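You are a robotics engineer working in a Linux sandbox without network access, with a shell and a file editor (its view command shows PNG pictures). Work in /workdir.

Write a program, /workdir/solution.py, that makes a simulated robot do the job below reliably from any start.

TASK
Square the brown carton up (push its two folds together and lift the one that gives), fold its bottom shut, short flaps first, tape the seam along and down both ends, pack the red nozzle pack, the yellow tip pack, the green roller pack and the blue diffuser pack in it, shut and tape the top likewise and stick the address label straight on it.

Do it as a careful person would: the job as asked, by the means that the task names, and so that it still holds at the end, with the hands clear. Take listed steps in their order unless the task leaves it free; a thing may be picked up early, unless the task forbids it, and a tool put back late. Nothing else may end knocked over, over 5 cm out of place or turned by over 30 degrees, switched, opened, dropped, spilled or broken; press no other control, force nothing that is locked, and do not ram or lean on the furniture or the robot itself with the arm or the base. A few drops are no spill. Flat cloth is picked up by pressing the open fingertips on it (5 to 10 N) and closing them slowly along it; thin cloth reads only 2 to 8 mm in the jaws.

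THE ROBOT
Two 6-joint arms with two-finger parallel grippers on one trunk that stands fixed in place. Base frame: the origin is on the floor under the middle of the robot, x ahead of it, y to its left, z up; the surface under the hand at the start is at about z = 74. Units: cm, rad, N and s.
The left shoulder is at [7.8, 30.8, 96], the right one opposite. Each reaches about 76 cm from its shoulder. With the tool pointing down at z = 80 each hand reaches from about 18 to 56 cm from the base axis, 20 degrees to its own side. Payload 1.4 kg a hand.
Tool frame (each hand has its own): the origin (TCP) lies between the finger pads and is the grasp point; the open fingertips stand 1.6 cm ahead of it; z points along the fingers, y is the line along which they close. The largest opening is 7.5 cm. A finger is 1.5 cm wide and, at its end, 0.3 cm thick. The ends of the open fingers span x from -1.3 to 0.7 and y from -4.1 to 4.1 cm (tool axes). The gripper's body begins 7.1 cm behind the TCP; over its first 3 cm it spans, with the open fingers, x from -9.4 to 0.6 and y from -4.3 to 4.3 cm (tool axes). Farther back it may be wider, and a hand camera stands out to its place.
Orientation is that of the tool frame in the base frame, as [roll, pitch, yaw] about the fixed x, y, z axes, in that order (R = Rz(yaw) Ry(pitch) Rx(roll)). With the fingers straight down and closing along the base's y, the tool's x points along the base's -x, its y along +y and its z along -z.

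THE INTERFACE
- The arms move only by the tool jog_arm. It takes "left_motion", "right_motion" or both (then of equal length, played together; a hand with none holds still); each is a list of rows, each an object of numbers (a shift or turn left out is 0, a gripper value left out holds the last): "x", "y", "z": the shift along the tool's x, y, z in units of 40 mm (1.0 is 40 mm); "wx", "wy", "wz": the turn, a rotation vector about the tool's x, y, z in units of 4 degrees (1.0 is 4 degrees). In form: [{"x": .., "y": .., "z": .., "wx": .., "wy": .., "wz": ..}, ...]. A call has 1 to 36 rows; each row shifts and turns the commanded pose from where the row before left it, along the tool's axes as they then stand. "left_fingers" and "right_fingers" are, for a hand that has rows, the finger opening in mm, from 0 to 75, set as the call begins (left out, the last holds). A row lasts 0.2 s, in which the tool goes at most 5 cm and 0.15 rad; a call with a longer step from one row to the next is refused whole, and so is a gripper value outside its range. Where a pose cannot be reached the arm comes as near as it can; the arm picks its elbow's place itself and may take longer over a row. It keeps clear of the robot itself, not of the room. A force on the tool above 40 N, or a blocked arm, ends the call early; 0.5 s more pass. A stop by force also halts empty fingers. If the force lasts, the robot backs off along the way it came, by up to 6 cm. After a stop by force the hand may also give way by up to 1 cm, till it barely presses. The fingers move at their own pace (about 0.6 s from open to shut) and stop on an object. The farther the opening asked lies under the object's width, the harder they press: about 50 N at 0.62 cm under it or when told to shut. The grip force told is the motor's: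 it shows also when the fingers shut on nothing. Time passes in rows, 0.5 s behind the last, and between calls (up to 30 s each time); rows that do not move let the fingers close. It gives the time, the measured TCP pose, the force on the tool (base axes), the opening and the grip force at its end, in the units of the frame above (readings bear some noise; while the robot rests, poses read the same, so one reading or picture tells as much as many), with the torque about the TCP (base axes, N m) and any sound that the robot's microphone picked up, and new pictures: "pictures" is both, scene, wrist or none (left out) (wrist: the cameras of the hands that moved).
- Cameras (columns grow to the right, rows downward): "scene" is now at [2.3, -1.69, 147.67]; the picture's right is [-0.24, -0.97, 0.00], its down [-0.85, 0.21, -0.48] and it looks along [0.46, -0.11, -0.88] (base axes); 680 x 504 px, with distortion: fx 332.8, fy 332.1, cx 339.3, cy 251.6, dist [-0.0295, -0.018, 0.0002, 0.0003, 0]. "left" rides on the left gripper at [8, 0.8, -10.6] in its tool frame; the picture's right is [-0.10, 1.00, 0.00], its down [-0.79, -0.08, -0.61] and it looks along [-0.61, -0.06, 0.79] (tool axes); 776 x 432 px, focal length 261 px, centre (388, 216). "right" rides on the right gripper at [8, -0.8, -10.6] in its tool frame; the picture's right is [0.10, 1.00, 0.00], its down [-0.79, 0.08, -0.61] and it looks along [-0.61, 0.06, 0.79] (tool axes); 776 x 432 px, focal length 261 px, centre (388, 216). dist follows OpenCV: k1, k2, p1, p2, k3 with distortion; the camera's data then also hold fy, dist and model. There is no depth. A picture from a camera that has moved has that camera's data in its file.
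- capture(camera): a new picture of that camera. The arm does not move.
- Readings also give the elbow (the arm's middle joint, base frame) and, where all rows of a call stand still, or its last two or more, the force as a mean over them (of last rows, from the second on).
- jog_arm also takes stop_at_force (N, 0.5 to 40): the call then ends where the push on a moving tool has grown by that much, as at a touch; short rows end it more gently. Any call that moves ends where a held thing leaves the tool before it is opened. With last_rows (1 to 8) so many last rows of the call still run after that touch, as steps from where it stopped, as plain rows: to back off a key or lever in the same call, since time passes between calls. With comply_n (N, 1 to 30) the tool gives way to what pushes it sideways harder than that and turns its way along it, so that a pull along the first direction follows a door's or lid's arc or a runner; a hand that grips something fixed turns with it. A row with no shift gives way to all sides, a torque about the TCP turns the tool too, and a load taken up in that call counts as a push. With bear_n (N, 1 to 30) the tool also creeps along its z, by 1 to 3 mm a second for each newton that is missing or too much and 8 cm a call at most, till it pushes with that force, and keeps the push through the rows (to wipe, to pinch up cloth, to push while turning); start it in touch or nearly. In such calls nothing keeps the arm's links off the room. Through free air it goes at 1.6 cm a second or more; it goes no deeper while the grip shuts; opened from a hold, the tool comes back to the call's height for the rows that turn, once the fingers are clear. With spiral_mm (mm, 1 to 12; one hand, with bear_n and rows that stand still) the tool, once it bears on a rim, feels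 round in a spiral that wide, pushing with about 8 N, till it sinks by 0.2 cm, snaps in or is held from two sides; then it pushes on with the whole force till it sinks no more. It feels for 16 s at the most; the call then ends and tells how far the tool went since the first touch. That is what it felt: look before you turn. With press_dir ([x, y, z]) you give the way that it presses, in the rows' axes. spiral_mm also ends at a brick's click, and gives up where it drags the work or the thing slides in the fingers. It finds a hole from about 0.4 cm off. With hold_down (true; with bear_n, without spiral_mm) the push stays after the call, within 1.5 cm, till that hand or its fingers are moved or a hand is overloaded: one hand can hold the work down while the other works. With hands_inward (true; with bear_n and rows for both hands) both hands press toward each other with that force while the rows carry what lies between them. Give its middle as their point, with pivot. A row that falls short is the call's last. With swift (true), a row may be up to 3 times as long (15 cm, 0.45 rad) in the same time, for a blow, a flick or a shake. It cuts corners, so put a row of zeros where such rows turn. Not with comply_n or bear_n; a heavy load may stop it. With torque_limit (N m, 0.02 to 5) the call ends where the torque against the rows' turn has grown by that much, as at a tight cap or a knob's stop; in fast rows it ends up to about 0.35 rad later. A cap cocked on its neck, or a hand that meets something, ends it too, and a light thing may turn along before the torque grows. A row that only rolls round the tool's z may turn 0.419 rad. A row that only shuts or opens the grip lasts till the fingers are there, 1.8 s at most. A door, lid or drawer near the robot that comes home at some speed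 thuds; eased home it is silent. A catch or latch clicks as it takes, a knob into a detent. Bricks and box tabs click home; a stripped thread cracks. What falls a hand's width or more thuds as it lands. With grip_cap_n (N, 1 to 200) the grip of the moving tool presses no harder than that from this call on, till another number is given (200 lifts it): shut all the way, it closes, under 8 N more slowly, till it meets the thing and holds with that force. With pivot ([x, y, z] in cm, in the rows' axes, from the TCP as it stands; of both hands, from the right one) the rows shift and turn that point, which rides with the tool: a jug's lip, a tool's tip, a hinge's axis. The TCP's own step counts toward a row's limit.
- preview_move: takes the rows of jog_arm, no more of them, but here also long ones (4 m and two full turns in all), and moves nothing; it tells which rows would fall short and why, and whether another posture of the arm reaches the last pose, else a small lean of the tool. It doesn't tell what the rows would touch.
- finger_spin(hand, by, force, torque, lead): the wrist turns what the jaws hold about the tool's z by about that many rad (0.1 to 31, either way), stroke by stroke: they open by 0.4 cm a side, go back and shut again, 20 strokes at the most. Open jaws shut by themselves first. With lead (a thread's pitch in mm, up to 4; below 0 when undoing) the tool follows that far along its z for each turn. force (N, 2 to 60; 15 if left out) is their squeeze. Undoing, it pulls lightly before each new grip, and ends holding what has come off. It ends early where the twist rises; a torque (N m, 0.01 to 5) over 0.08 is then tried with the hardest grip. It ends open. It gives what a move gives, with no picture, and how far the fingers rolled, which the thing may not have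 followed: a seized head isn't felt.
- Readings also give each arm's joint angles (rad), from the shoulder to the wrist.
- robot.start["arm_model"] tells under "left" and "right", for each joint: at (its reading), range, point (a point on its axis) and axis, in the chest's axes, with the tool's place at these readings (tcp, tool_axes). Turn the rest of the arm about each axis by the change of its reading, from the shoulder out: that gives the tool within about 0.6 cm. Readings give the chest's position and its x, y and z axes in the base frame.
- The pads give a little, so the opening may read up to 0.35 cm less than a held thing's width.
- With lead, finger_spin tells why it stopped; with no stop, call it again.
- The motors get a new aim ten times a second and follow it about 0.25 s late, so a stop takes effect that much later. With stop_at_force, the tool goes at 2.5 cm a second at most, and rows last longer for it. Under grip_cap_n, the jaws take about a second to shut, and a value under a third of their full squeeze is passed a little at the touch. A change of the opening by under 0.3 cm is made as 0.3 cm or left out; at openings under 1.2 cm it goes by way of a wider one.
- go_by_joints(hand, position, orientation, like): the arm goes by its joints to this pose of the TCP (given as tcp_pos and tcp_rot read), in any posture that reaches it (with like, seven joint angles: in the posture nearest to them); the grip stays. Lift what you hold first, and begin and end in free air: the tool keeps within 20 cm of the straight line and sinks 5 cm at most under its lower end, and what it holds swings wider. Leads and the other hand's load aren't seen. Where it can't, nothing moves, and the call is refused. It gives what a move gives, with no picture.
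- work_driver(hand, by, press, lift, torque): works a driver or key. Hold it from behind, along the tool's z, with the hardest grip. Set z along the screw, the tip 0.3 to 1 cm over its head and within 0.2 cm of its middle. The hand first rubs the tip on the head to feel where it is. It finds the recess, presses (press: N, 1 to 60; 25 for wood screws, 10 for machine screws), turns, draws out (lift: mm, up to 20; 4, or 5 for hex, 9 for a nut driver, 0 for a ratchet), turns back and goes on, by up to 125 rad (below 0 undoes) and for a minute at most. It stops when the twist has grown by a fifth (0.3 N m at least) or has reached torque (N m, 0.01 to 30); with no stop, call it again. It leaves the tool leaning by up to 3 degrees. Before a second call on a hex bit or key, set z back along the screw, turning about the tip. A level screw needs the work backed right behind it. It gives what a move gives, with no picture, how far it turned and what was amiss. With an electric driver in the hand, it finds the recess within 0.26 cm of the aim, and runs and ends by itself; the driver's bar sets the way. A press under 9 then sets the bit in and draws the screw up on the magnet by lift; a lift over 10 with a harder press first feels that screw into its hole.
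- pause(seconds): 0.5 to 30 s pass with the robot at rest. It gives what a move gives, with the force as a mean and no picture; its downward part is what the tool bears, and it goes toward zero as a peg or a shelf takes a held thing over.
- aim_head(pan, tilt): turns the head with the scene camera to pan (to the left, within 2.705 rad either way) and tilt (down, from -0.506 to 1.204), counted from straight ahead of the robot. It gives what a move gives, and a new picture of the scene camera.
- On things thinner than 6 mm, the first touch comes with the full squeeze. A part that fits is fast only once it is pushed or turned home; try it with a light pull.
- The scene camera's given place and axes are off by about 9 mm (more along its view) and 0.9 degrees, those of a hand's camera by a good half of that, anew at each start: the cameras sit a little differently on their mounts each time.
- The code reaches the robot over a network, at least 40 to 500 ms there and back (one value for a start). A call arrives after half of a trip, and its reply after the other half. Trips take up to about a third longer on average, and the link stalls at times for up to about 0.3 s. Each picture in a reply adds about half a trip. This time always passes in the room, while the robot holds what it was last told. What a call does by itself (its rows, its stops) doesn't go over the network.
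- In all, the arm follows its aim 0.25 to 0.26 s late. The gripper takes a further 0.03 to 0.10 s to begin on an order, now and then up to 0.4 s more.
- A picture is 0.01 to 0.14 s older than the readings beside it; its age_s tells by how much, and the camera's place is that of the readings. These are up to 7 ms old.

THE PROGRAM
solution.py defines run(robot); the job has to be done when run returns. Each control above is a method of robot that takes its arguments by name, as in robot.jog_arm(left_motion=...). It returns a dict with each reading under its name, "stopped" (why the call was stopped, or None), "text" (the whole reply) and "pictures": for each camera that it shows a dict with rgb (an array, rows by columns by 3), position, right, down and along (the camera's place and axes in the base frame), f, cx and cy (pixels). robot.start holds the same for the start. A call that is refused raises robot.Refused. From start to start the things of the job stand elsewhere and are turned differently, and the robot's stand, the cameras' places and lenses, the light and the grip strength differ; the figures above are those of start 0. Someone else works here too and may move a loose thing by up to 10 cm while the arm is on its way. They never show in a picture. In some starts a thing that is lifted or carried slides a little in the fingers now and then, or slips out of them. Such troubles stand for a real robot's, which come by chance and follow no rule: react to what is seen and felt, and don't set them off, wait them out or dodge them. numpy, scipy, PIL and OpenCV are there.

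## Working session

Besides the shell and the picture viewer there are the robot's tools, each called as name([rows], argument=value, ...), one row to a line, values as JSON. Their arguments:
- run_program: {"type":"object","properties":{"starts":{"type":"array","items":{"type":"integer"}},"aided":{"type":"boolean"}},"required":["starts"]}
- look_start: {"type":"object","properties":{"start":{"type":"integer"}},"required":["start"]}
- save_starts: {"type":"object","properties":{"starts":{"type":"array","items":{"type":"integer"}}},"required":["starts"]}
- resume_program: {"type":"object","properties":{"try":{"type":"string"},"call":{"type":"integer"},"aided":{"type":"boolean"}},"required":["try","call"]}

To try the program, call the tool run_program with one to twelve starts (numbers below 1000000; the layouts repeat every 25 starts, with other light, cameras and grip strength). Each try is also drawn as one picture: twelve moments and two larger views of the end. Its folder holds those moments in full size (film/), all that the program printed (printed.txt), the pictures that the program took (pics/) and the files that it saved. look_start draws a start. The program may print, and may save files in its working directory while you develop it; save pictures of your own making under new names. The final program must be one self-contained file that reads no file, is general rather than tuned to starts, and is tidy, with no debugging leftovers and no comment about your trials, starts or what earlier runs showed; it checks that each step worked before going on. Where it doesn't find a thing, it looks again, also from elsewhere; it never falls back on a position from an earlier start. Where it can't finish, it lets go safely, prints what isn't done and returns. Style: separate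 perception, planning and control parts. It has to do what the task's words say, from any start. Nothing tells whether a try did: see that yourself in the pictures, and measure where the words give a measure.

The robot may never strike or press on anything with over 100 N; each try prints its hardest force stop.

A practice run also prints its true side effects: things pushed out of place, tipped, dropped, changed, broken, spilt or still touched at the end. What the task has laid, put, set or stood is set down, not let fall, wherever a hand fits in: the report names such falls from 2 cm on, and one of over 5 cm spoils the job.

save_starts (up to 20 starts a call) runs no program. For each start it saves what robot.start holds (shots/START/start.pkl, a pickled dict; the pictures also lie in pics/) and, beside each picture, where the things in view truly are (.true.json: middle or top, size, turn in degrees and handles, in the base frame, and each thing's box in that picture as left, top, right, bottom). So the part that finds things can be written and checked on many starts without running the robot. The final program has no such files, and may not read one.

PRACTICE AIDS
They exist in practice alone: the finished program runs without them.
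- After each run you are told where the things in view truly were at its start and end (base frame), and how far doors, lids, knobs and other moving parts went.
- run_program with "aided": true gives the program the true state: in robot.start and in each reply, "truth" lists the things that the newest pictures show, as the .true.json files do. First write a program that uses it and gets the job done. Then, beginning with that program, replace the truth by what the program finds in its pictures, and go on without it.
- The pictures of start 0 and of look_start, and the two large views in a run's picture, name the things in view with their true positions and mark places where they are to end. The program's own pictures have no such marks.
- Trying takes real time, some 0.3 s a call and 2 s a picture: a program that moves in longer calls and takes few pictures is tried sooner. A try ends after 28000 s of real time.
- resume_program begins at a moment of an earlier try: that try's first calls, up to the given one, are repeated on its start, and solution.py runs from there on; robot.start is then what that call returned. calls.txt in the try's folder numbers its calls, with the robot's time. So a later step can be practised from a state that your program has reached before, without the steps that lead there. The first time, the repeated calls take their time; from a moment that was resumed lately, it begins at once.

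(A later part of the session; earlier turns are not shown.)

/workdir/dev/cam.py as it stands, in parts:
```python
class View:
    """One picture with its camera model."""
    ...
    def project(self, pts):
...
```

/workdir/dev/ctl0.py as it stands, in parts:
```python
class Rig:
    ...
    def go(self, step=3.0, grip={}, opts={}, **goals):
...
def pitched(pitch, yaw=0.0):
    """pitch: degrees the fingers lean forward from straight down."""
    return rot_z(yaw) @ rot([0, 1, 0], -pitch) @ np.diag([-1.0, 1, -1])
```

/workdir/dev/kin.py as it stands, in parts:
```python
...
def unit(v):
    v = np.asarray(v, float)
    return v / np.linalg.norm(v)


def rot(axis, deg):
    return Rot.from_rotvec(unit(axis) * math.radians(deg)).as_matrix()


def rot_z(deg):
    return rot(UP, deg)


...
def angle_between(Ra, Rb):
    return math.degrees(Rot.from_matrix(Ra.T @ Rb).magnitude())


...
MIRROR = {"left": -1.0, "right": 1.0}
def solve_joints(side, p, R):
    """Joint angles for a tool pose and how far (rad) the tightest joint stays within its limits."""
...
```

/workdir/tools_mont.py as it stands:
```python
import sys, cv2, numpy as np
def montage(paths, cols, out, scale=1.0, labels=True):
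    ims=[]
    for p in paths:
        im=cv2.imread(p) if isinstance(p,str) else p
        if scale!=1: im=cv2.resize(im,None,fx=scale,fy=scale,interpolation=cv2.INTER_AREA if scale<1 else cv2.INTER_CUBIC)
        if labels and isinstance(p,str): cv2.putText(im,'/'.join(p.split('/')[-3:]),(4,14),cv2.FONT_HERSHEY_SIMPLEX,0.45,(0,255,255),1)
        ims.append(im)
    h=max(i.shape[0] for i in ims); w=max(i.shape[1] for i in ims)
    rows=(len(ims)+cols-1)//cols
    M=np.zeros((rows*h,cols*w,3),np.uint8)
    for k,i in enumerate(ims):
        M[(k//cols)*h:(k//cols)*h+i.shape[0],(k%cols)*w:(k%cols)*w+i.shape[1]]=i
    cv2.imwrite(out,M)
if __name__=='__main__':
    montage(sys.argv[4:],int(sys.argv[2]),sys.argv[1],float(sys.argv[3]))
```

View /workdir/v/m.png

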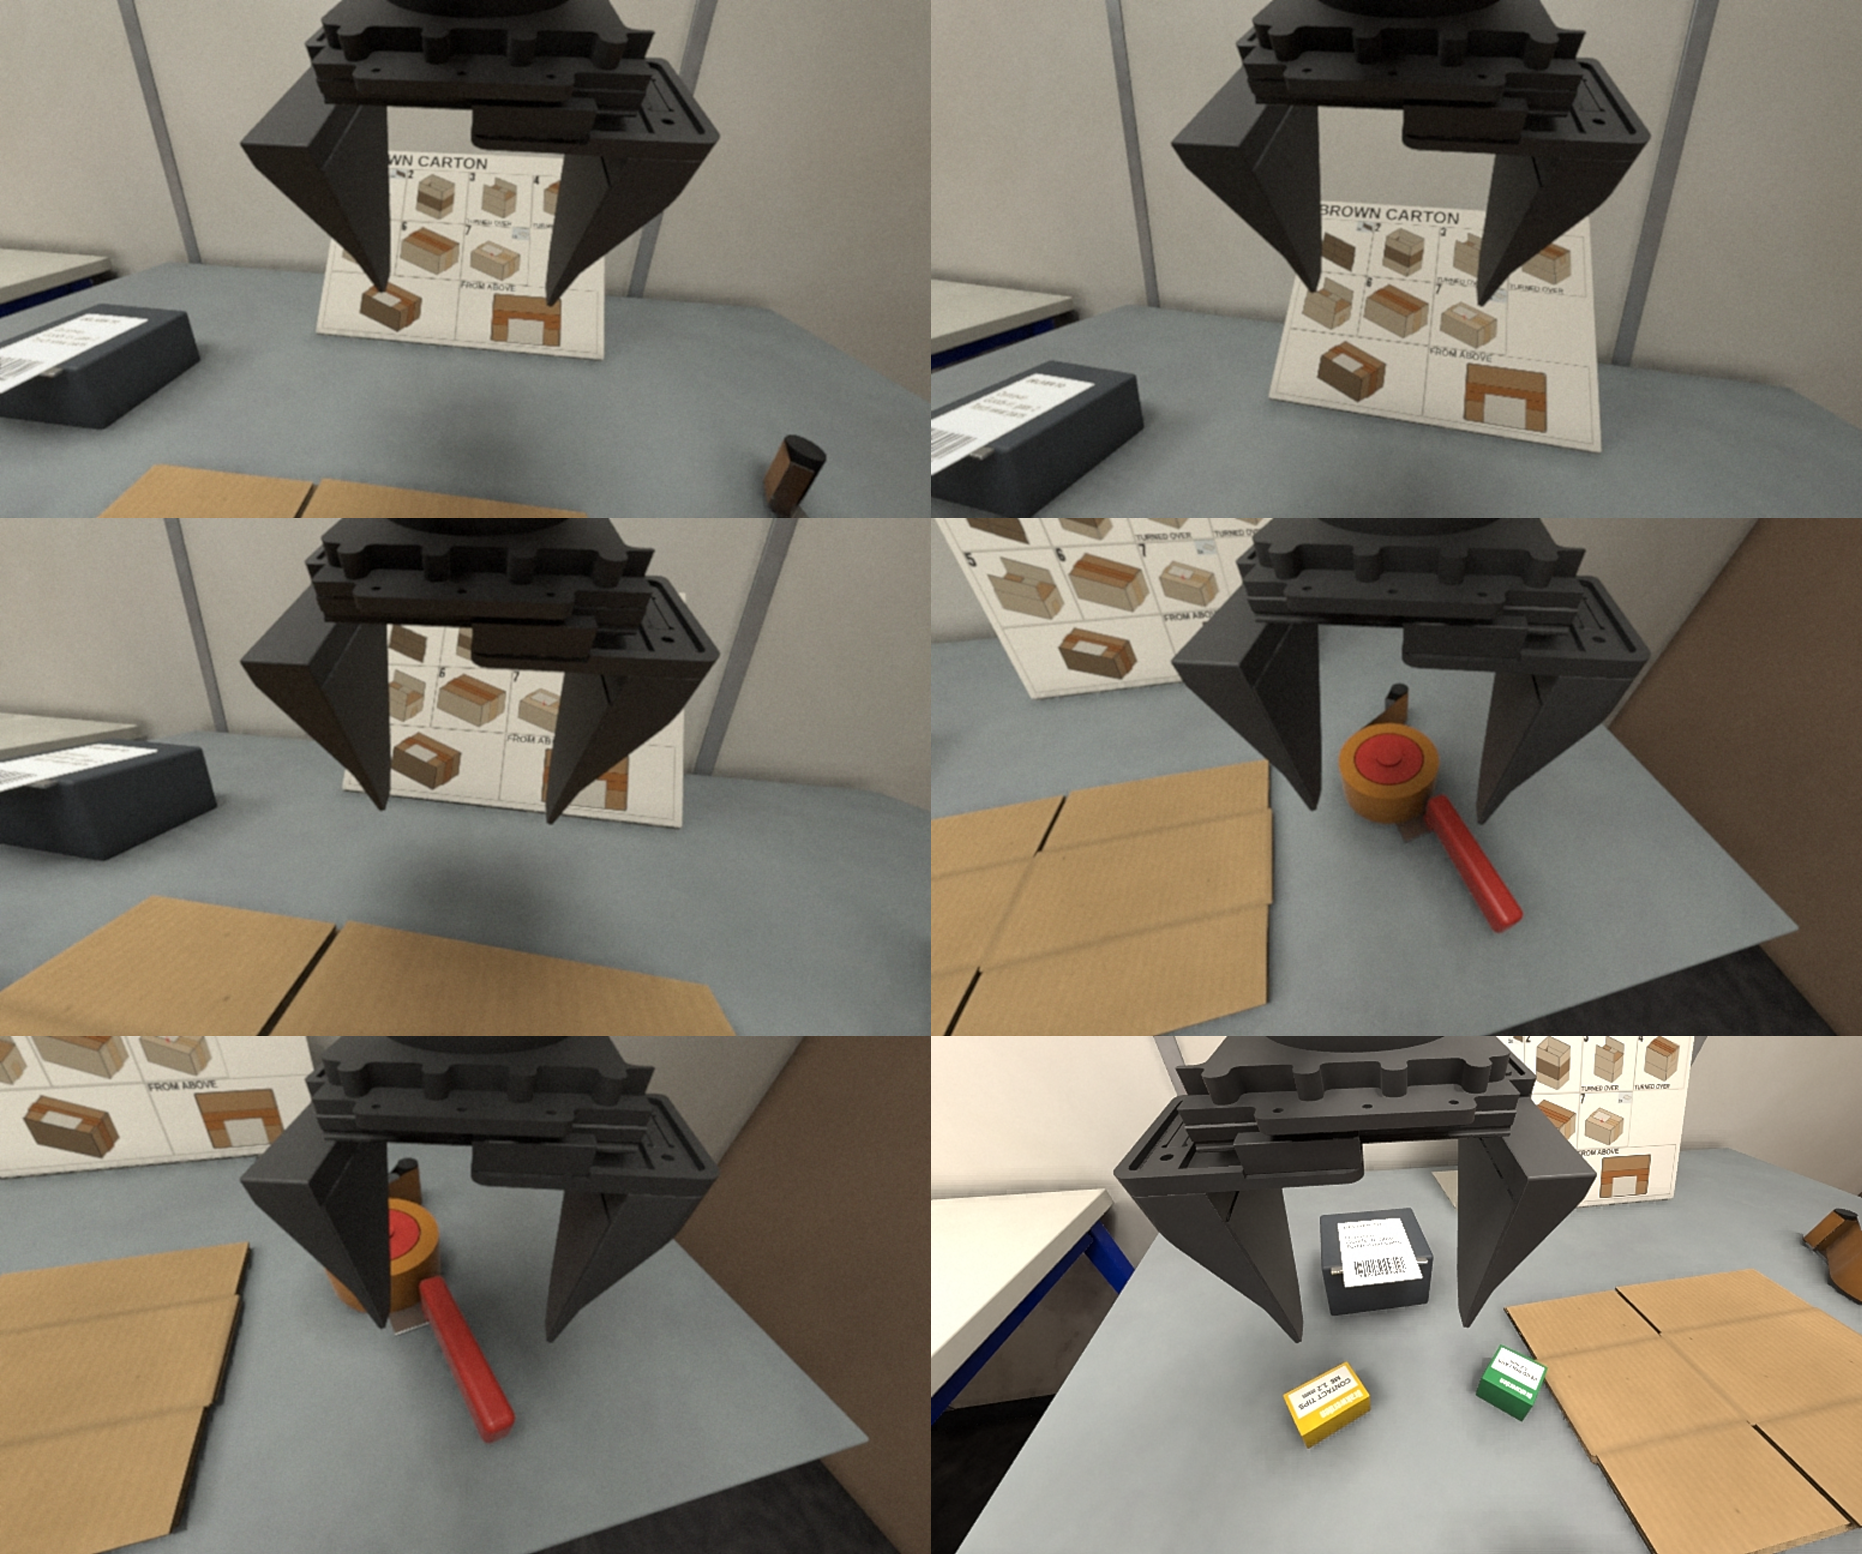

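View /workdir/v/a.png

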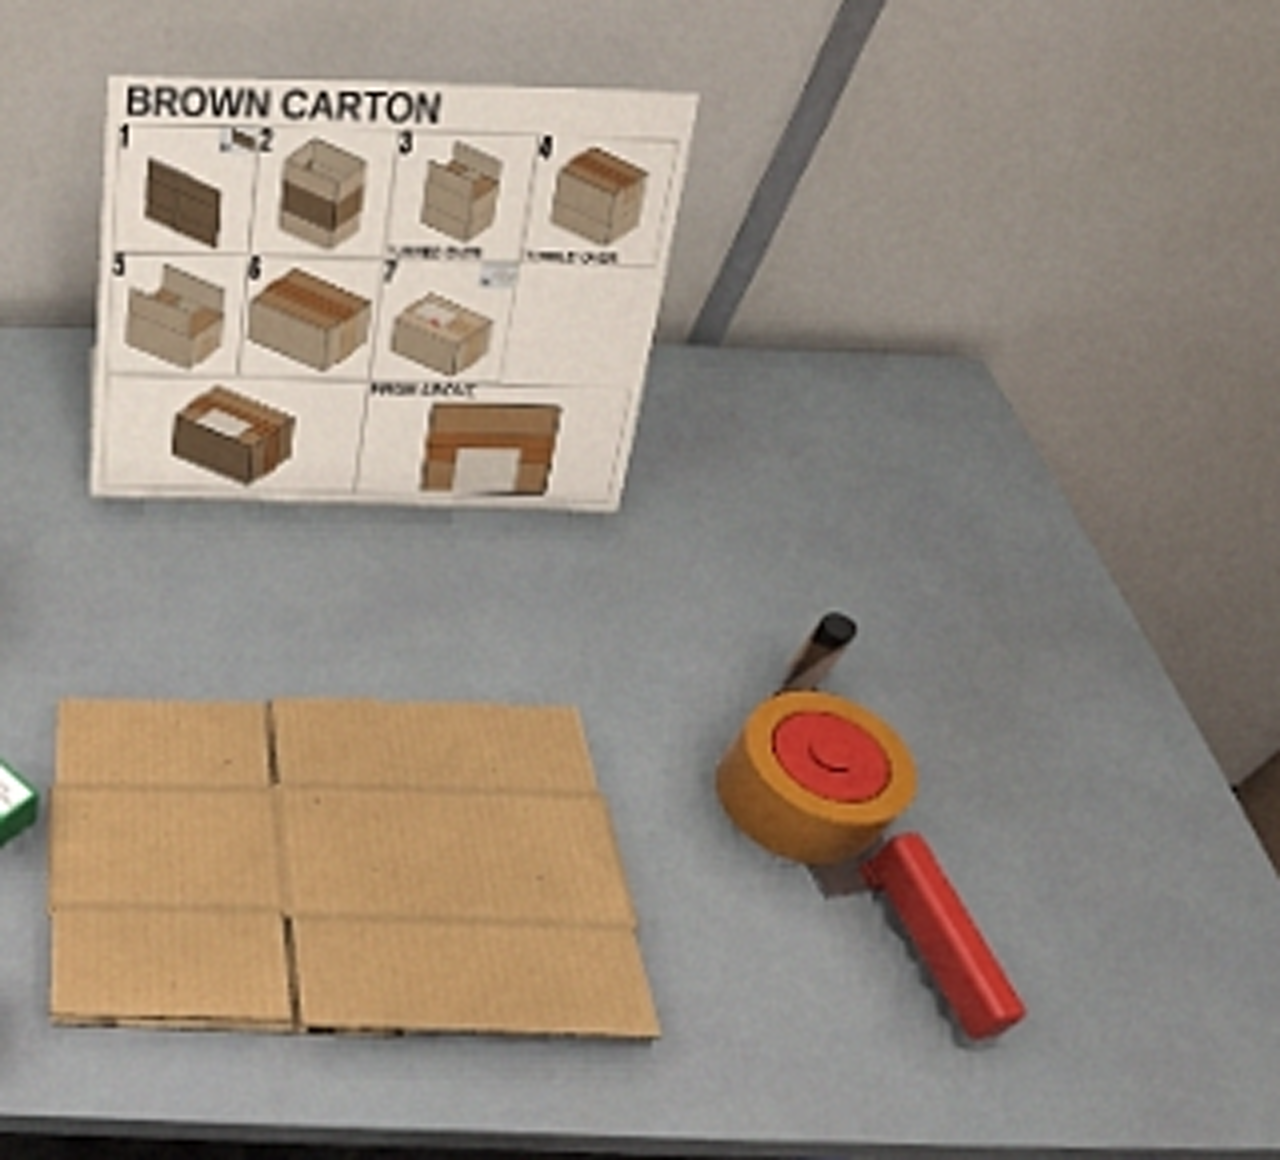

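```bash
cd /workdir && cat >> dev/ctl0.py <<'EOF'


CAM_POS = {"left": np.array([8, 0.8, -10.6]), "right": np.array([8, -0.8, -10.6])}


def look_pose(side, eye, target, low=76.0):
    """tool pose with camera at eye seeing the target in free part of the picture"""
    best = None
    eye = np.array(eye, float)
    d = unit(np.array(target, float) - eye)
    for u in (-15, -5, 5, 15):
      for v in (-40, -25, 0, 25, 40):
        dt = rot([1, 0, 0], v) @ rot([0, 1, 0], u) @ np.array([0, 0, 1.0])
        R0 = Rot.align_vectors([d], [dt])[0].as_matrix()
        for a in range(0, 360, 10):
            R = rot(d, a) @ R0
            p = eye - R @ CAM_POS[side]
            m = min(solve_joints(side, p, R)[1], 0.25) - abs(v) * 0.001
            if p[2] < low or (p - R[:, 2] * 9)[2] < low + 5:
                continue
            if best is None or m > best[0]:
                best = (m, p, R)
    return best
EOF
cat > dev/e1.py <<'EOF'
def run(robot):
    r = Rig(robot)
    A=np.array
    r.go(left=(A([30,45,98.]),pitched(10,20)), right=(A([30,-45,98.]),pitched(10,-20)))
    r.go(left=(A([12,60,98.]),pitched(10,70)), right=(A([12,-60,98.]),pitched(10,-70)))
    x=robot.capture(camera='scene')
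    T={t['name']:t for t in x['truth']}
    print(T['red tape gun'])
    g=A(T['red tape gun']['centre']); Rg=rot_z(T['red tape gun']['yaw'])
    def goj(side,p,R,cam=True):
        try:
            r.last=robot.go_by_joints(hand=side,position=[float(a) for a in p],orientation=[float(a) for a in Rot.from_matrix(R).as_euler('xyz')])
            if cam: robot.capture(camera=side)
        except robot.Refused as e: print('refused',e)
    for eye,tg in [((0,0,22),(0,0,0)),((8,0,20),(8,0,0)),((10,12,16),(10,0,0)),((10,-12,16),(10,0,0)),((10,16,9),(10,0,0)),((10,-16,9),(10,0,0)),((0,-20,10),(3,0,0)),((0,20,10),(3,0,0))]:
        b=look_pose('right',g+Rg@A(eye,float),g+Rg@A(tg,float),83)
        print(eye,b and (round(b[0],2),b[1].round(1)))
        if b and b[0]>0: goj('right',b[1],b[2])
    l=A(T['address label']['centre'])
    for eye,tg in [((-8,0,18),(-3,0,0)),((-6,16,6),(-3,0,0)),((-20,3,3),(-3,0,0)),((-10,15,1),(-3,0,0))]:
        b=look_pose('left',l+A(eye,float),l+A(tg,float),84)
        print(eye,b and (round(b[0],2),b[1].round(1)))
        if b and b[0]>0: goj('left',b[1],b[2])
EOF
cat dev/kin.py dev/cam.py dev/ctl0.py dev/e1.py > solution.py
```

```text
(no output)
```

run_program(starts=[4], aided=true)

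```text
start 4: the program ran to its end; ended at 21 s after 23 calls; force stops 0; side effects: none; picture: runs/004_start4/film.png
truly, at the start (base frame, cm): brown carton middle [41.4, -6.8, 74.2], turned -93.0 degrees; red nozzle pack middle [61.3, -0.6, 75.5], turned 33.0 degrees; brown carton inside top [36.9, -6.6, 81.8], turned -93.0 degrees; yellow tip pack middle [41.9, 13.9, 75.4], turned -52.0 degrees; green roller pack middle [30.9, 11.7, 75.6], turned 7.0 degrees; blue diffuser pack middle [47.0, 24.9, 75.5], turned -159.0 degrees; address label middle [59.0, 13.0, 81.5], turned -90.0 degrees; brown carton back bottom flap middle [31.8, -21.4, 75.1], turned to 0.0 degrees (shut 90.0, open 0.0); brown carton front bottom flap middle [32.5, -6.4, 74.2], turned to 0.0 degrees (shut 90.0, open 0.0); brown carton left bottom flap middle [33.1, -2.9, 74.8], turned to 0.0 degrees (shut 90.0, open 0.0); brown carton back wall middle [40.7, -21.8, 75.1], turned to 178.0 degrees (shut 90.0, open 0.0); brown carton left wall middle [41.6, -3.3, 74.8], turned to 2.0 degrees (shut 90.0, open 0.0); brown carton back top flap middle [49.6, -22.2, 75.1], turned to 0.0 degrees (shut 90.0, open 0.0); brown carton front top flap middle [50.3, -7.2, 74.2], turned to 0.0 degrees (shut 90.0, open 0.0); brown carton left top flap middle [50.0, -3.7, 74.8], turned to 0.0 degrees (shut 90.0, open 0.0); label feeder middle [61.6, 13.0, 77.7], turned -90.0 degrees
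truly, at the end (base frame, cm): red nozzle pack middle [61.3, -0.6, 75.5], turned 33.0 degrees; brown carton inside top [36.9, -6.6, 81.8], turned -93.0 degrees; yellow tip pack middle [41.9, 13.9, 75.4], turned -52.0 degrees; green roller pack middle [30.9, 11.7, 75.6], turned 7.0 degrees; blue diffuser pack middle [47.0, 24.9, 75.5], turned -159.0 degrees; address label middle [59.0, 13.0, 81.5], turned -90.0 degrees; label feeder middle [61.6, 13.0, 77.7], turned -90.0 degrees; red tape gun middle [43.9, -53.6, 76.9], turned 10.0 degrees; brown carton right top flap middle [49.0, -25.7, 74.4], turned to -0.0 degrees (shut 90.0, open 0.0); brown carton back top flap middle [49.6, -22.2, 75.1], turned to 0.0 degrees (shut 90.0, open 0.0); brown carton left top flap middle [50.0, -3.7, 74.8], turned to 0.0 degrees (shut 90.0, open 0.0); brown carton back wall middle [40.7, -21.8, 75.1], turned to 178.0 degrees (shut 90.0, open 0.0); brown carton left wall middle [41.6, -3.3, 74.8], turned to 2.0 degrees (shut 90.0, open 0.0); brown carton front top flap middle [50.3, -7.2, 74.2], turned to 0.0 degrees (shut 90.0, open 0.0); brown carton back bottom flap middle [31.8, -21.4, 75.1], turned to 0.0 degrees (shut 90.0, open 0.0); brown carton left bottom flap middle [33.1, -2.9, 74.8], turned to 0.0 degrees (shut 90.0, open 0.0)
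truly, parts that move: brown carton back bottom flap turns from 90 (shut) to 0 (open) degrees: 0 at the start, 0 to 0 on the way, 0 at the end; brown carton front bottom flap turns from 90 (shut) to 0 (open) degrees: 0 at the start, 0 to 0 on the way, 0 at the end; brown carton left bottom flap turns from 90 (shut) to 0 (open) degrees: 0 at the start, 0 to 0 on the way, 0 at the end; brown carton back wall turns from 90 (shut) to 0 (open) degrees: 178 at the start, 178 to 178 on the way, 178 at the end; brown carton left wall turns from 90 (shut) to 0 (open) degrees: 2 at the start, 2 to 2 on the way, 2 at the end; brown carton back top flap turns from 90 (shut) to 0 (open) degrees: 0 at the start, 0 to 0 on the way, 0 at the end; brown carton front top flap turns from 90 (shut) to 0 (open) degrees: 0 at the start, 0 to 0 on the way, 0 at the end; brown carton left top flap turns from 90 (shut) to 0 (open) degrees: 0 at the start, 0 to 0 on the way, 0 at the end
left goal [30. 45. 98.] err [-0.24  0.02  0.  ] [-0.1  0.3  0.1] F [-1.7, -1.8, -1.3] None t 2.8 m 0.37
right goal [ 30. -45.  98.] err [-0.11 -0.03 -0.01] [ 0.1  0.1 -0.2] F [-0.6, 1.6, -1.5] None t 2.8 m 0.37
left goal [12. 60. 98.] err [0.   0.   0.05] [ 0.1 -0.3 -0.2] F [0.7, 0.5, 1.0] None t 5.0 m 0.37
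right goal [ 12. -60.  98.] err [ 0.05  0.07 -0.04] [ 0.1 -0.2  0.1] F [-0.2, 4.4, -2.2] None t 5.0 m 0.37
{'name': 'red tape gun', 'centre': [43.9, -53.6, 76.9], 'size': [30.7, 12.5, 5.8], 'yaw': 10.0, 'tilt': 0, 'foot_top_z': [74.0, 79.8], 'handles': [[35.0, -56.9, 76.9]]}
(0, 0, 22) (0.25, array([ 41.3, -57.9,  86.6]))
(8, 0, 20) (0.25, array([ 48.5, -56. ,  84.6]))
(10, 12, 16) (0.25, array([ 53.1, -51.4,  86.1]))
(10, -12, 16) (0.21, array([ 61.3, -53.1,  87. ]))
(10, 16, 9) (0.25, array([ 55.2, -48.6,  83.9]))
(10, -16, 9) (-0.19, array([ 60.1, -54.8,  86. ]))
(0, -20, 10) (np.float64(-0.1), array([ 53.1, -61.3,  87.4]))
(0, 20, 10) (0.25, array([ 48.5, -43.9,  83.5]))
(-8, 0, 18) (0.25, array([51.9,  8.6, 87. ]))
(-6, 16, 6) (0.25, array([55.4, 15.9, 88. ]))
(-20, 3, 3) (0.25, array([51.4, 11.8, 87. ]))
(-10, 15, 1) (0.25, array([55.9, 17.4, 86.5]))
```

```bash
cd /workdir; ls runs/004_start4/pics/*.png | tr '\n' ' '; python3 - <<'EOF'
import cv2,glob
from tools_mont import montage
d='runs/004_start4/pics/'
fs=sorted(glob.glob(d+'*_right.png'))[1:]
montage([cv2.rotate(cv2.imread(f),cv2.ROTATE_180) for f in fs],2,'v/m.png',1.2)
fs=sorted(glob.glob(d+'*_left.png'))[1:]
montage([cv2.rotate(cv2.imread(f),cv2.ROTATE_180) for f in fs],2,'v/a.png',1.0)
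EOF
```

```text
runs/004_start4/pics/000_left.png runs/004_start4/pics/000_right.png runs/004_start4/pics/000_scene.png runs/004_start4/pics/004_scene.png runs/004_start4/pics/006_right.png runs/004_start4/pics/008_right.png runs/004_start4/pics/010_right.png runs/004_start4/pics/013_right.png runs/004_start4/pics/015_right.png runs/004_start4/pics/017_right.png runs/004_start4/pics/020_left.png runs/004_start4/pics/022_left.png runs/004_start4/pics/024_left.png runs/004_start4/pics/026_left.png 
```

View /workdir/v/m.png

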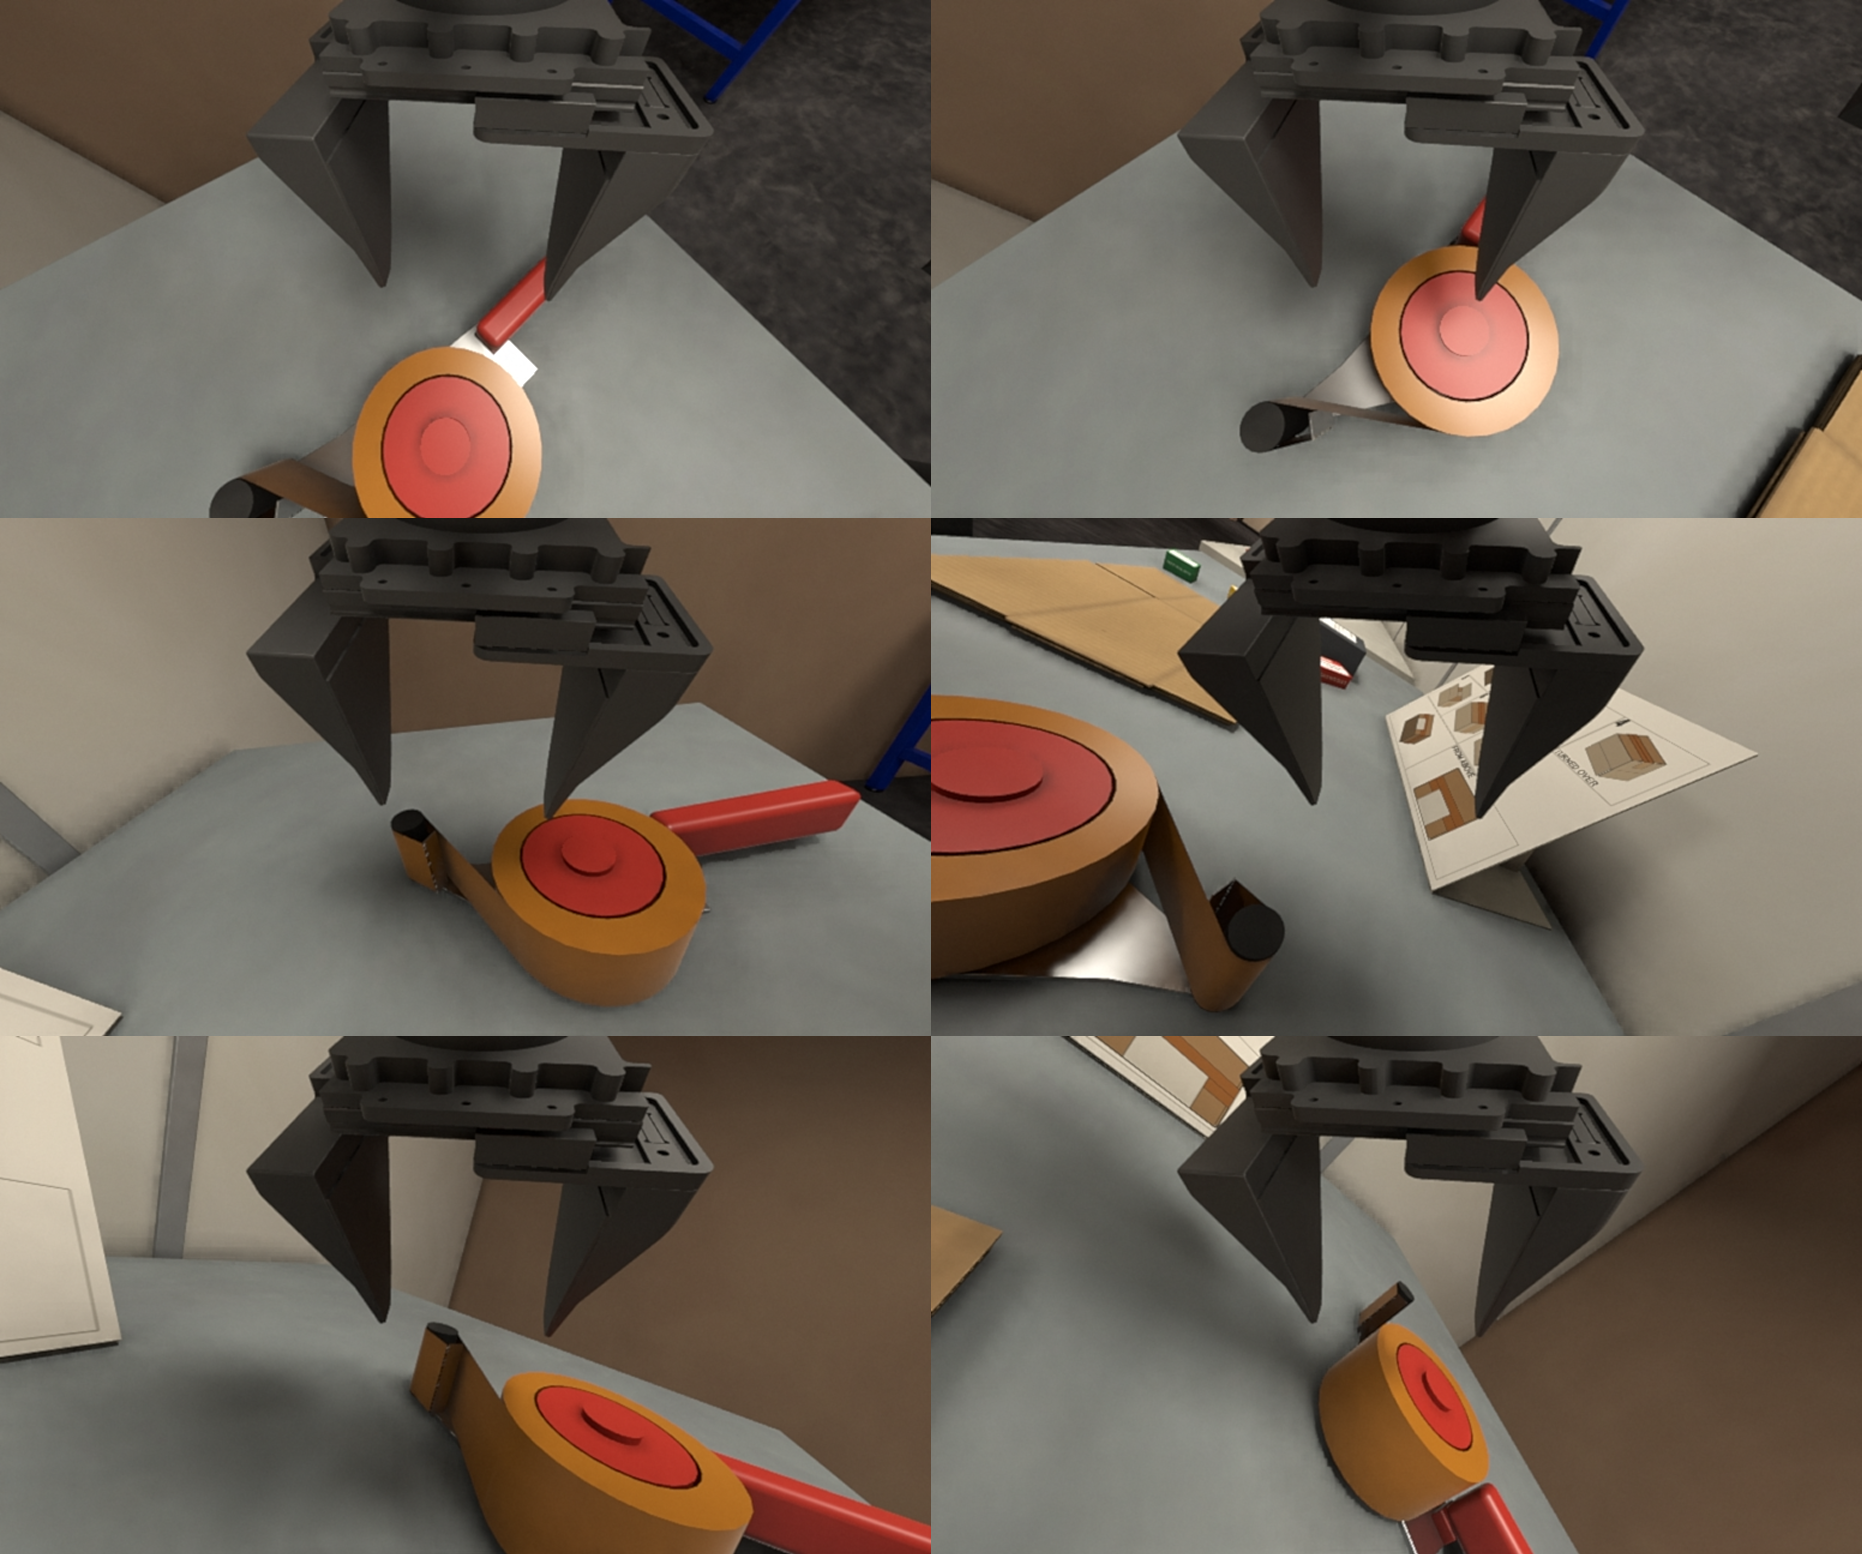

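View /workdir/v/a.png

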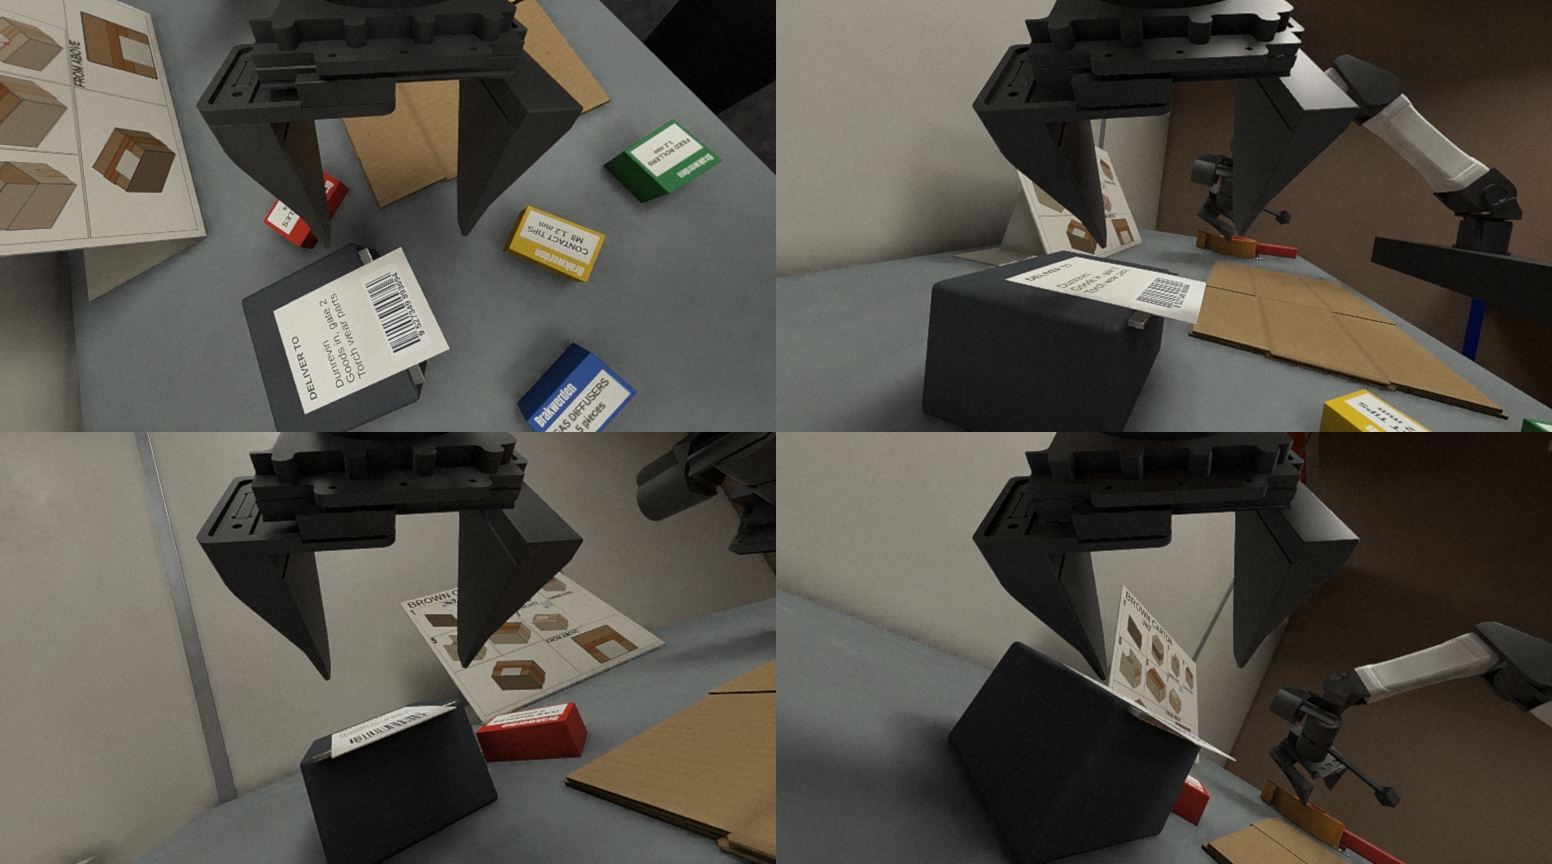

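```bash
cd /workdir; cat > dev/off.py <<'EOF'
import sys,json,pickle,glob,os
sys.path.insert(0,'/workdir/dev'); sys.path.insert(0,'/workdir')
from kin import *
from tools_mont import montage
exec(open('/workdir/dev/cam.py').read())
np.set_printoptions(precision=2,suppress=True,linewidth=170)
def load(path):
    d=json.load(open(path[:-4]+'.json')); d['rgb']=cv2.imread(path)[:,:,::-1].copy(); return View(d)
def truth(s):
    d={}
    for c in ['scene','right','left']:
        for t in json.load(open(f'/workdir/shots/{s}/pics/000_{c}.true.json'))['things']: d[t['name']]=t
    return d
def box_edges(c,size,yaw):
    R=rot_z(yaw); E=[]
    S=[np.array([a,b,cc]) for a in(-1,1) for b in (-1,1) for cc in (-1,1)]
    for i in range(8):
        for j in range(i):
            if np.abs(S[i]-S[j]).sum()==2: E.append([np.array(c)+R@(S[k]*np.array(size)/2) for k in (i,j)])
    return E
def draw(im,v,E,col=(0,255,0),k=1):
    for a,b in E:
        P=np.linspace(a,b,12); ok=((P-v.pos)@v.R[:,2])>1
        p=(v.project(P[ok])+0.5)*k-0.5
        if len(p)>1: cv2.polylines(im,[np.round(p*8).astype(np.int32)],False,col,1,cv2.LINE_AA,3)
def bgr(v,k=1):
    return cv2.resize(v.rgb[:,:,::-1].copy(),None,fx=k,fy=k,interpolation=cv2.INTER_CUBIC)
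EOF
python3 - <<'EOF'
exec(open('/workdir/dev/off.py').read())
ims=[]
for s,f in [(1,'runs/003_start1/pics/016_left.png'),(1,'runs/003_start1/pics/013_right.png'),(4,'runs/004_start4/pics/020_left.png'),(4,'runs/004_start4/pics/022_left.png'),(4,'shots/4/pics/000_right.png'),(0,'shots/0/pics/000_right.png')]:
    T=truth(s); v=load(f); im=bgr(v)
    for n,t in T.items():
        if 'pack' in n or 'label' in n: draw(im,v,box_edges(t['centre'],t['size'],t['yaw']))
    c=T['brown carton']; cc=np.array(c['centre'])+rot_z(c['yaw'])@np.array([7.5,0,0.5])
    draw(im,v,box_edges(cc,[37,25,1.2],c['yaw']))
    ims.append(cv2.rotate(im,cv2.ROTATE_180))
montage(ims,2,'v/m.png')
v=load('runs/004_start4/pics/008_right.png')
print(v.pos,v.R[:,2])
EOF
```

```text
[ 51.79 -52.15  97.12] [-0.25 -0.29 -0.92]
```

View /workdir/v/m.png

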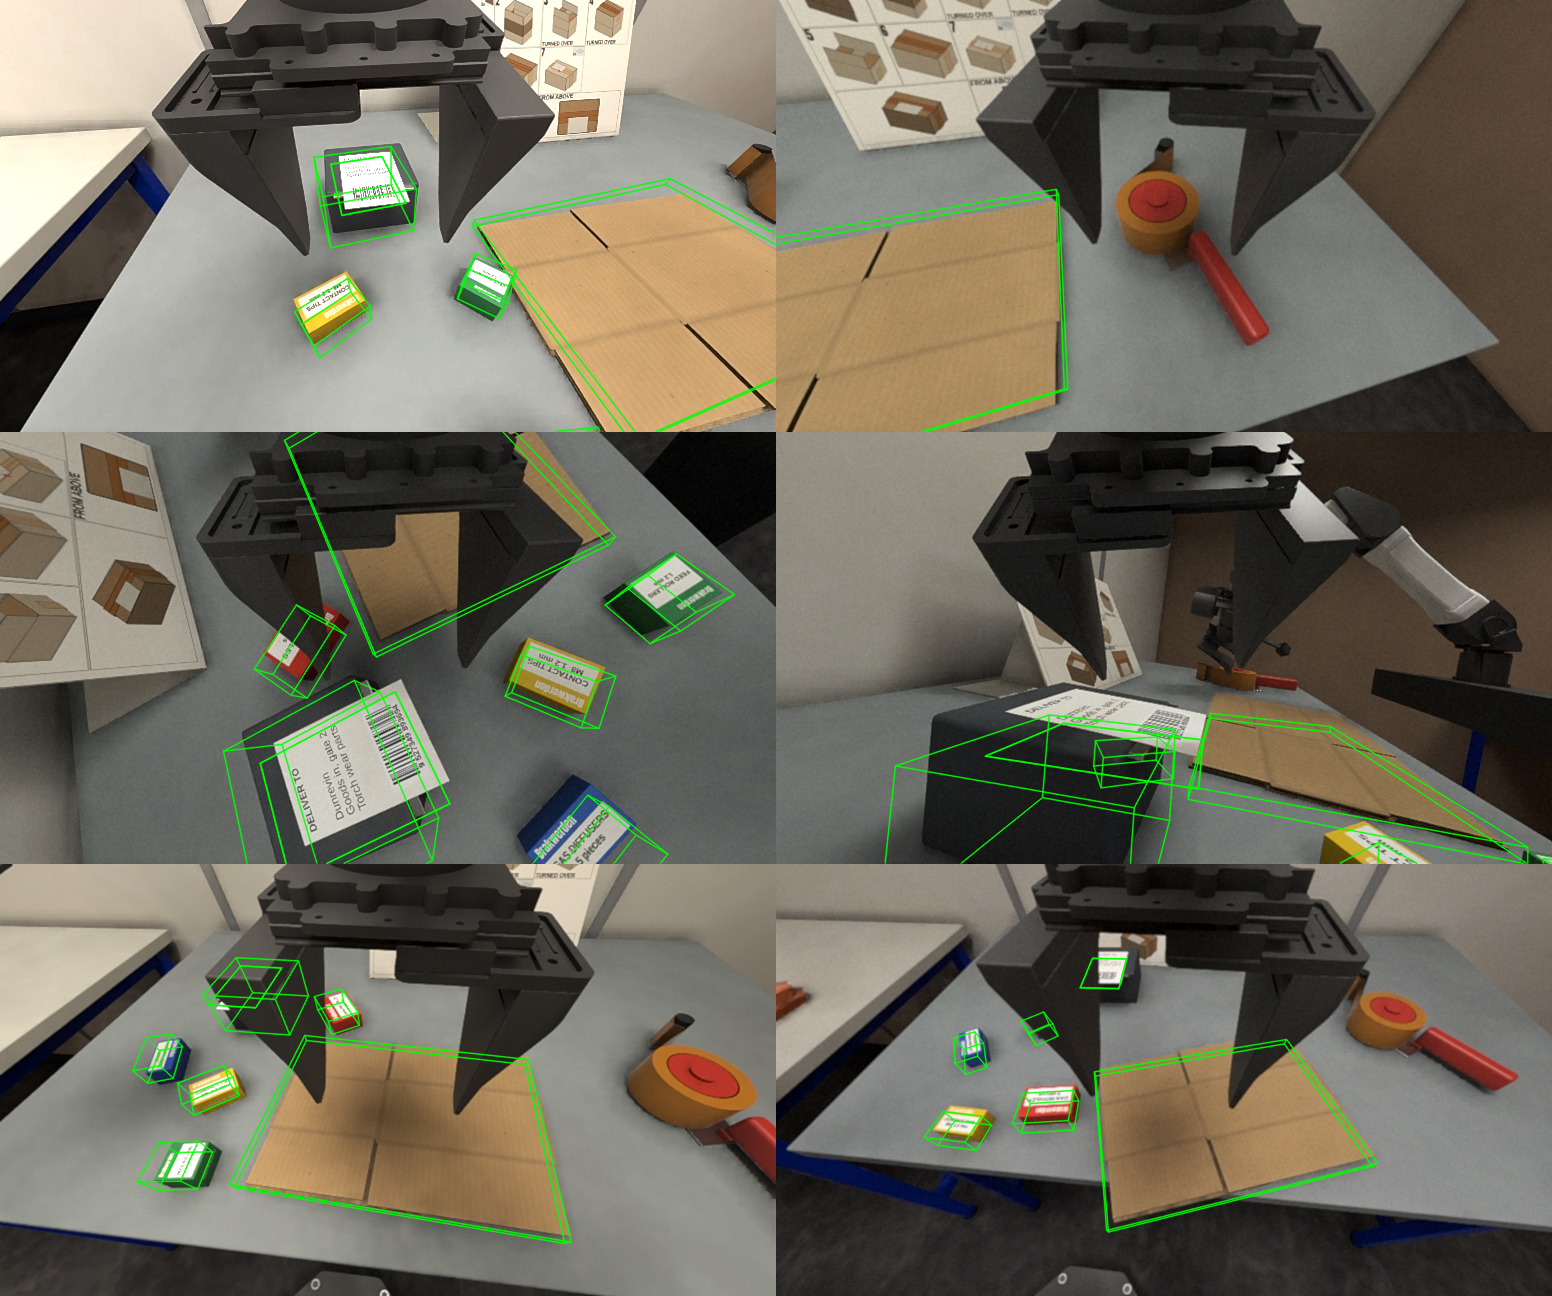

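```bash
cd /workdir && cat > dev/ctl0.py <<'EOF'
A = lambda *v: np.array(v, float)
np.set_printoptions(precision=2, suppress=True, linewidth=170)


class Rig:
    def __init__(self, robot):
        self.robot = robot
        self.last = robot.start
        self.cmd = {s: self.pose(s) for s in MIRROR}
        self.quiet = False
        self.T = {}
        self.n = 0

    def pose(self, side):
        return (np.array(self.last[side + "_tcp_pos"], float), Rot.from_euler("xyz", self.last[side + "_tcp_rot"]).as_matrix())

    def rows(self, start, poses):
        p, R = start
        out = []
        for q, Q in poses:
            d = R.T @ (q - p) / 4.0
            w = np.degrees(Rot.from_matrix(R.T @ Q).as_rotvec()) / 4.0
            out.append(dict(zip(("x", "y", "z", "wx", "wy", "wz"), map(float, np.r_[d, w]))))
            p, R = q, Q
        return out

    def line(self, a, b, n):
        w = Rot.from_matrix(a[1].T @ b[1]).as_rotvec()
        return [(a[0] + (b[0] - a[0]) * t, a[1] @ Rot.from_rotvec(w * t).as_matrix()) for t in np.arange(1, n + 1) / n]

    def go(self, step=3.0, turn=8.0, grip={}, opts={}, hold=0, **goals):
        goals = {s: (g if isinstance(g, list) else [g]) for s, g in goals.items()}
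        path = {s: [] for s in goals}
        at = {s: self.cmd[s] for s in goals}
        for k in range(max(len(g) for g in goals.values())):
            n = 1
            nxt = {s: g[min(k, len(g) - 1)] for s, g in goals.items()}
            for s, g in nxt.items():
                n = max(n, int(np.linalg.norm(g[0] - at[s][0]) / step) + 1, int(angle_between(at[s][1], g[1]) / turn) + 1)
            for s, g in nxt.items():
                path[s] += self.line(at[s], g, n)
            at = nxt
        for s in path:
            path[s] += [path[s][-1]] * hold
            ms = [solve_joints(s, *p)[1] for p in path[s]]
            if min(ms) < 0:
                k = int(np.argmin(ms))
                print('!! unreachable', s, k, len(ms), round(min(ms), 2), solve_joints(s, *path[s][k])[0])
        N = len(next(iter(path.values())))
        for i in range(0, N, 36):
            kw = dict(opts)
            if i + 36 < N:
                kw.pop('pictures', None)
            for s in path:
                kw[s + "_motion"] = self.rows(self.cmd[s], path[s][i:i + 36])
                self.cmd[s] = path[s][i:i + 36][-1]
            for s, v in grip.items():
                kw[s + "_fingers"] = v
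            self.last = self.robot.jog_arm(**kw)
            self.n += 1
            if self.last['stopped']:
                break
        for s in goals:
            self.report(s)
            if self.last['stopped'] or 'bear_n' in opts or 'comply_n' in opts:
                self.cmd[s] = self.pose(s)
        self.note(self.last)
        return self.last

    def report(self, s):
        p, R = self.pose(s)
        if not self.quiet:
            print('#%d' % self.n, s[0], self.cmd[s][0].round(1), 'e', (p - self.cmd[s][0]).round(2), np.degrees(Rot.from_matrix(R @ self.cmd[s][1].T).as_rotvec()).round(1), 'F', self.last[s + '_contact_force'], 'g', self.last[s + '_finger_gap'], self.last['stopped'] or '', self.last.get('sound', ''))

    def note(self, x):
        if x.get('truth'):
            self.T.update({t['name'].replace('brown carton ', ''): t for t in x['truth']})
            self.fresh = [t['name'].replace('brown carton ', '') for t in x['truth']]

    def snap(self, cam='scene', show=True):
        x = self.robot.capture(camera=cam)
        self.n += 1
        self.note(x)
        if show and x.get('truth'):
            c = self.T.get('brown carton')
            print('   #%d' % self.n, c and (c['centre'], c['yaw'], c['tilt']), {''.join(w[0] if w not in ('back', 'bottom') else w[:2] for w in k.split()): self.T[k]['now'] for k in self.fresh if 'now' in self.T[k]})
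        return x

    def shift(self, side, d):
        return (self.cmd[side][0] + np.array(d, float), self.cmd[side][1])


def pitched(pitch, yaw=0.0):
    """pitch: degrees the fingers lean forward from straight down."""
    return rot_z(yaw) @ rot([0, 1, 0], -pitch) @ np.diag([-1.0, 1, -1])


def tip(p, R, off=(0, 0, 1.6)):
    return (np.array(p, float) - R @ np.array(off, float), R)
EOF
cat > dev/e1.py <<'EOF'
def run(robot):
    r = Rig(robot)
    r.note(robot.start)
    c = r.T['brown carton']; C0=A(*c['centre']); C0[2]=74; Rc=rot_z(c['yaw']+90)
    W=lambda x,y,z: C0+Rc@A(x,y,z)
    RL=Rc@rot([1,0,0],-35)@pitched(10,0); RR=Rc@rot([1,0,0],10)@pitched(10,0)
    r.go(left=tip(W(0,13,8),RL), right=tip(W(0,-28,8),RR), grip=dict(left=0,right=0), opts=dict(pictures='wrist'))
    for z in (2,1,0.5,0,-0.5,-1,-2,-1,-0.3):
        r.go(left=tip(W(0,13,z),RL), right=tip(W(0,-28,z),RR), step=1.5)
    r.go(left=tip(W(0,11,-0.3),RL), right=tip(W(0,-26.3,-0.3),RR), step=1.0, opts=dict(pictures='both'))
    r.snap()
    for y,z in ((-25.3,0),(-24.3,0.5),(-23.8,1.5),(-23.3,3),(-22.5,5)):
        r.go(left=tip(W(0,10,-0.3),RL), right=tip(W(0,y,z),RR), step=0.5)
        r.snap()
    for th in (30,45,60,75,90):
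        t=math.radians(th)
        r.go(left=tip(W(0,10,-0.3),RL), right=tip(W(0,-11-15*math.cos(t)+1,15*math.sin(t)-1.5),RR), step=1.0)
        r.snap()
    r.go(right=r.shift('right',(0,-8,4)),step=1.0)
    r.snap()
    r.last=robot.pause(seconds=10)
    r.snap()
    print(r.last.keys())
EOF
cat dev/kin.py dev/cam.py dev/ctl0.py dev/e1.py > solution.py
```

```text
(no output)
```

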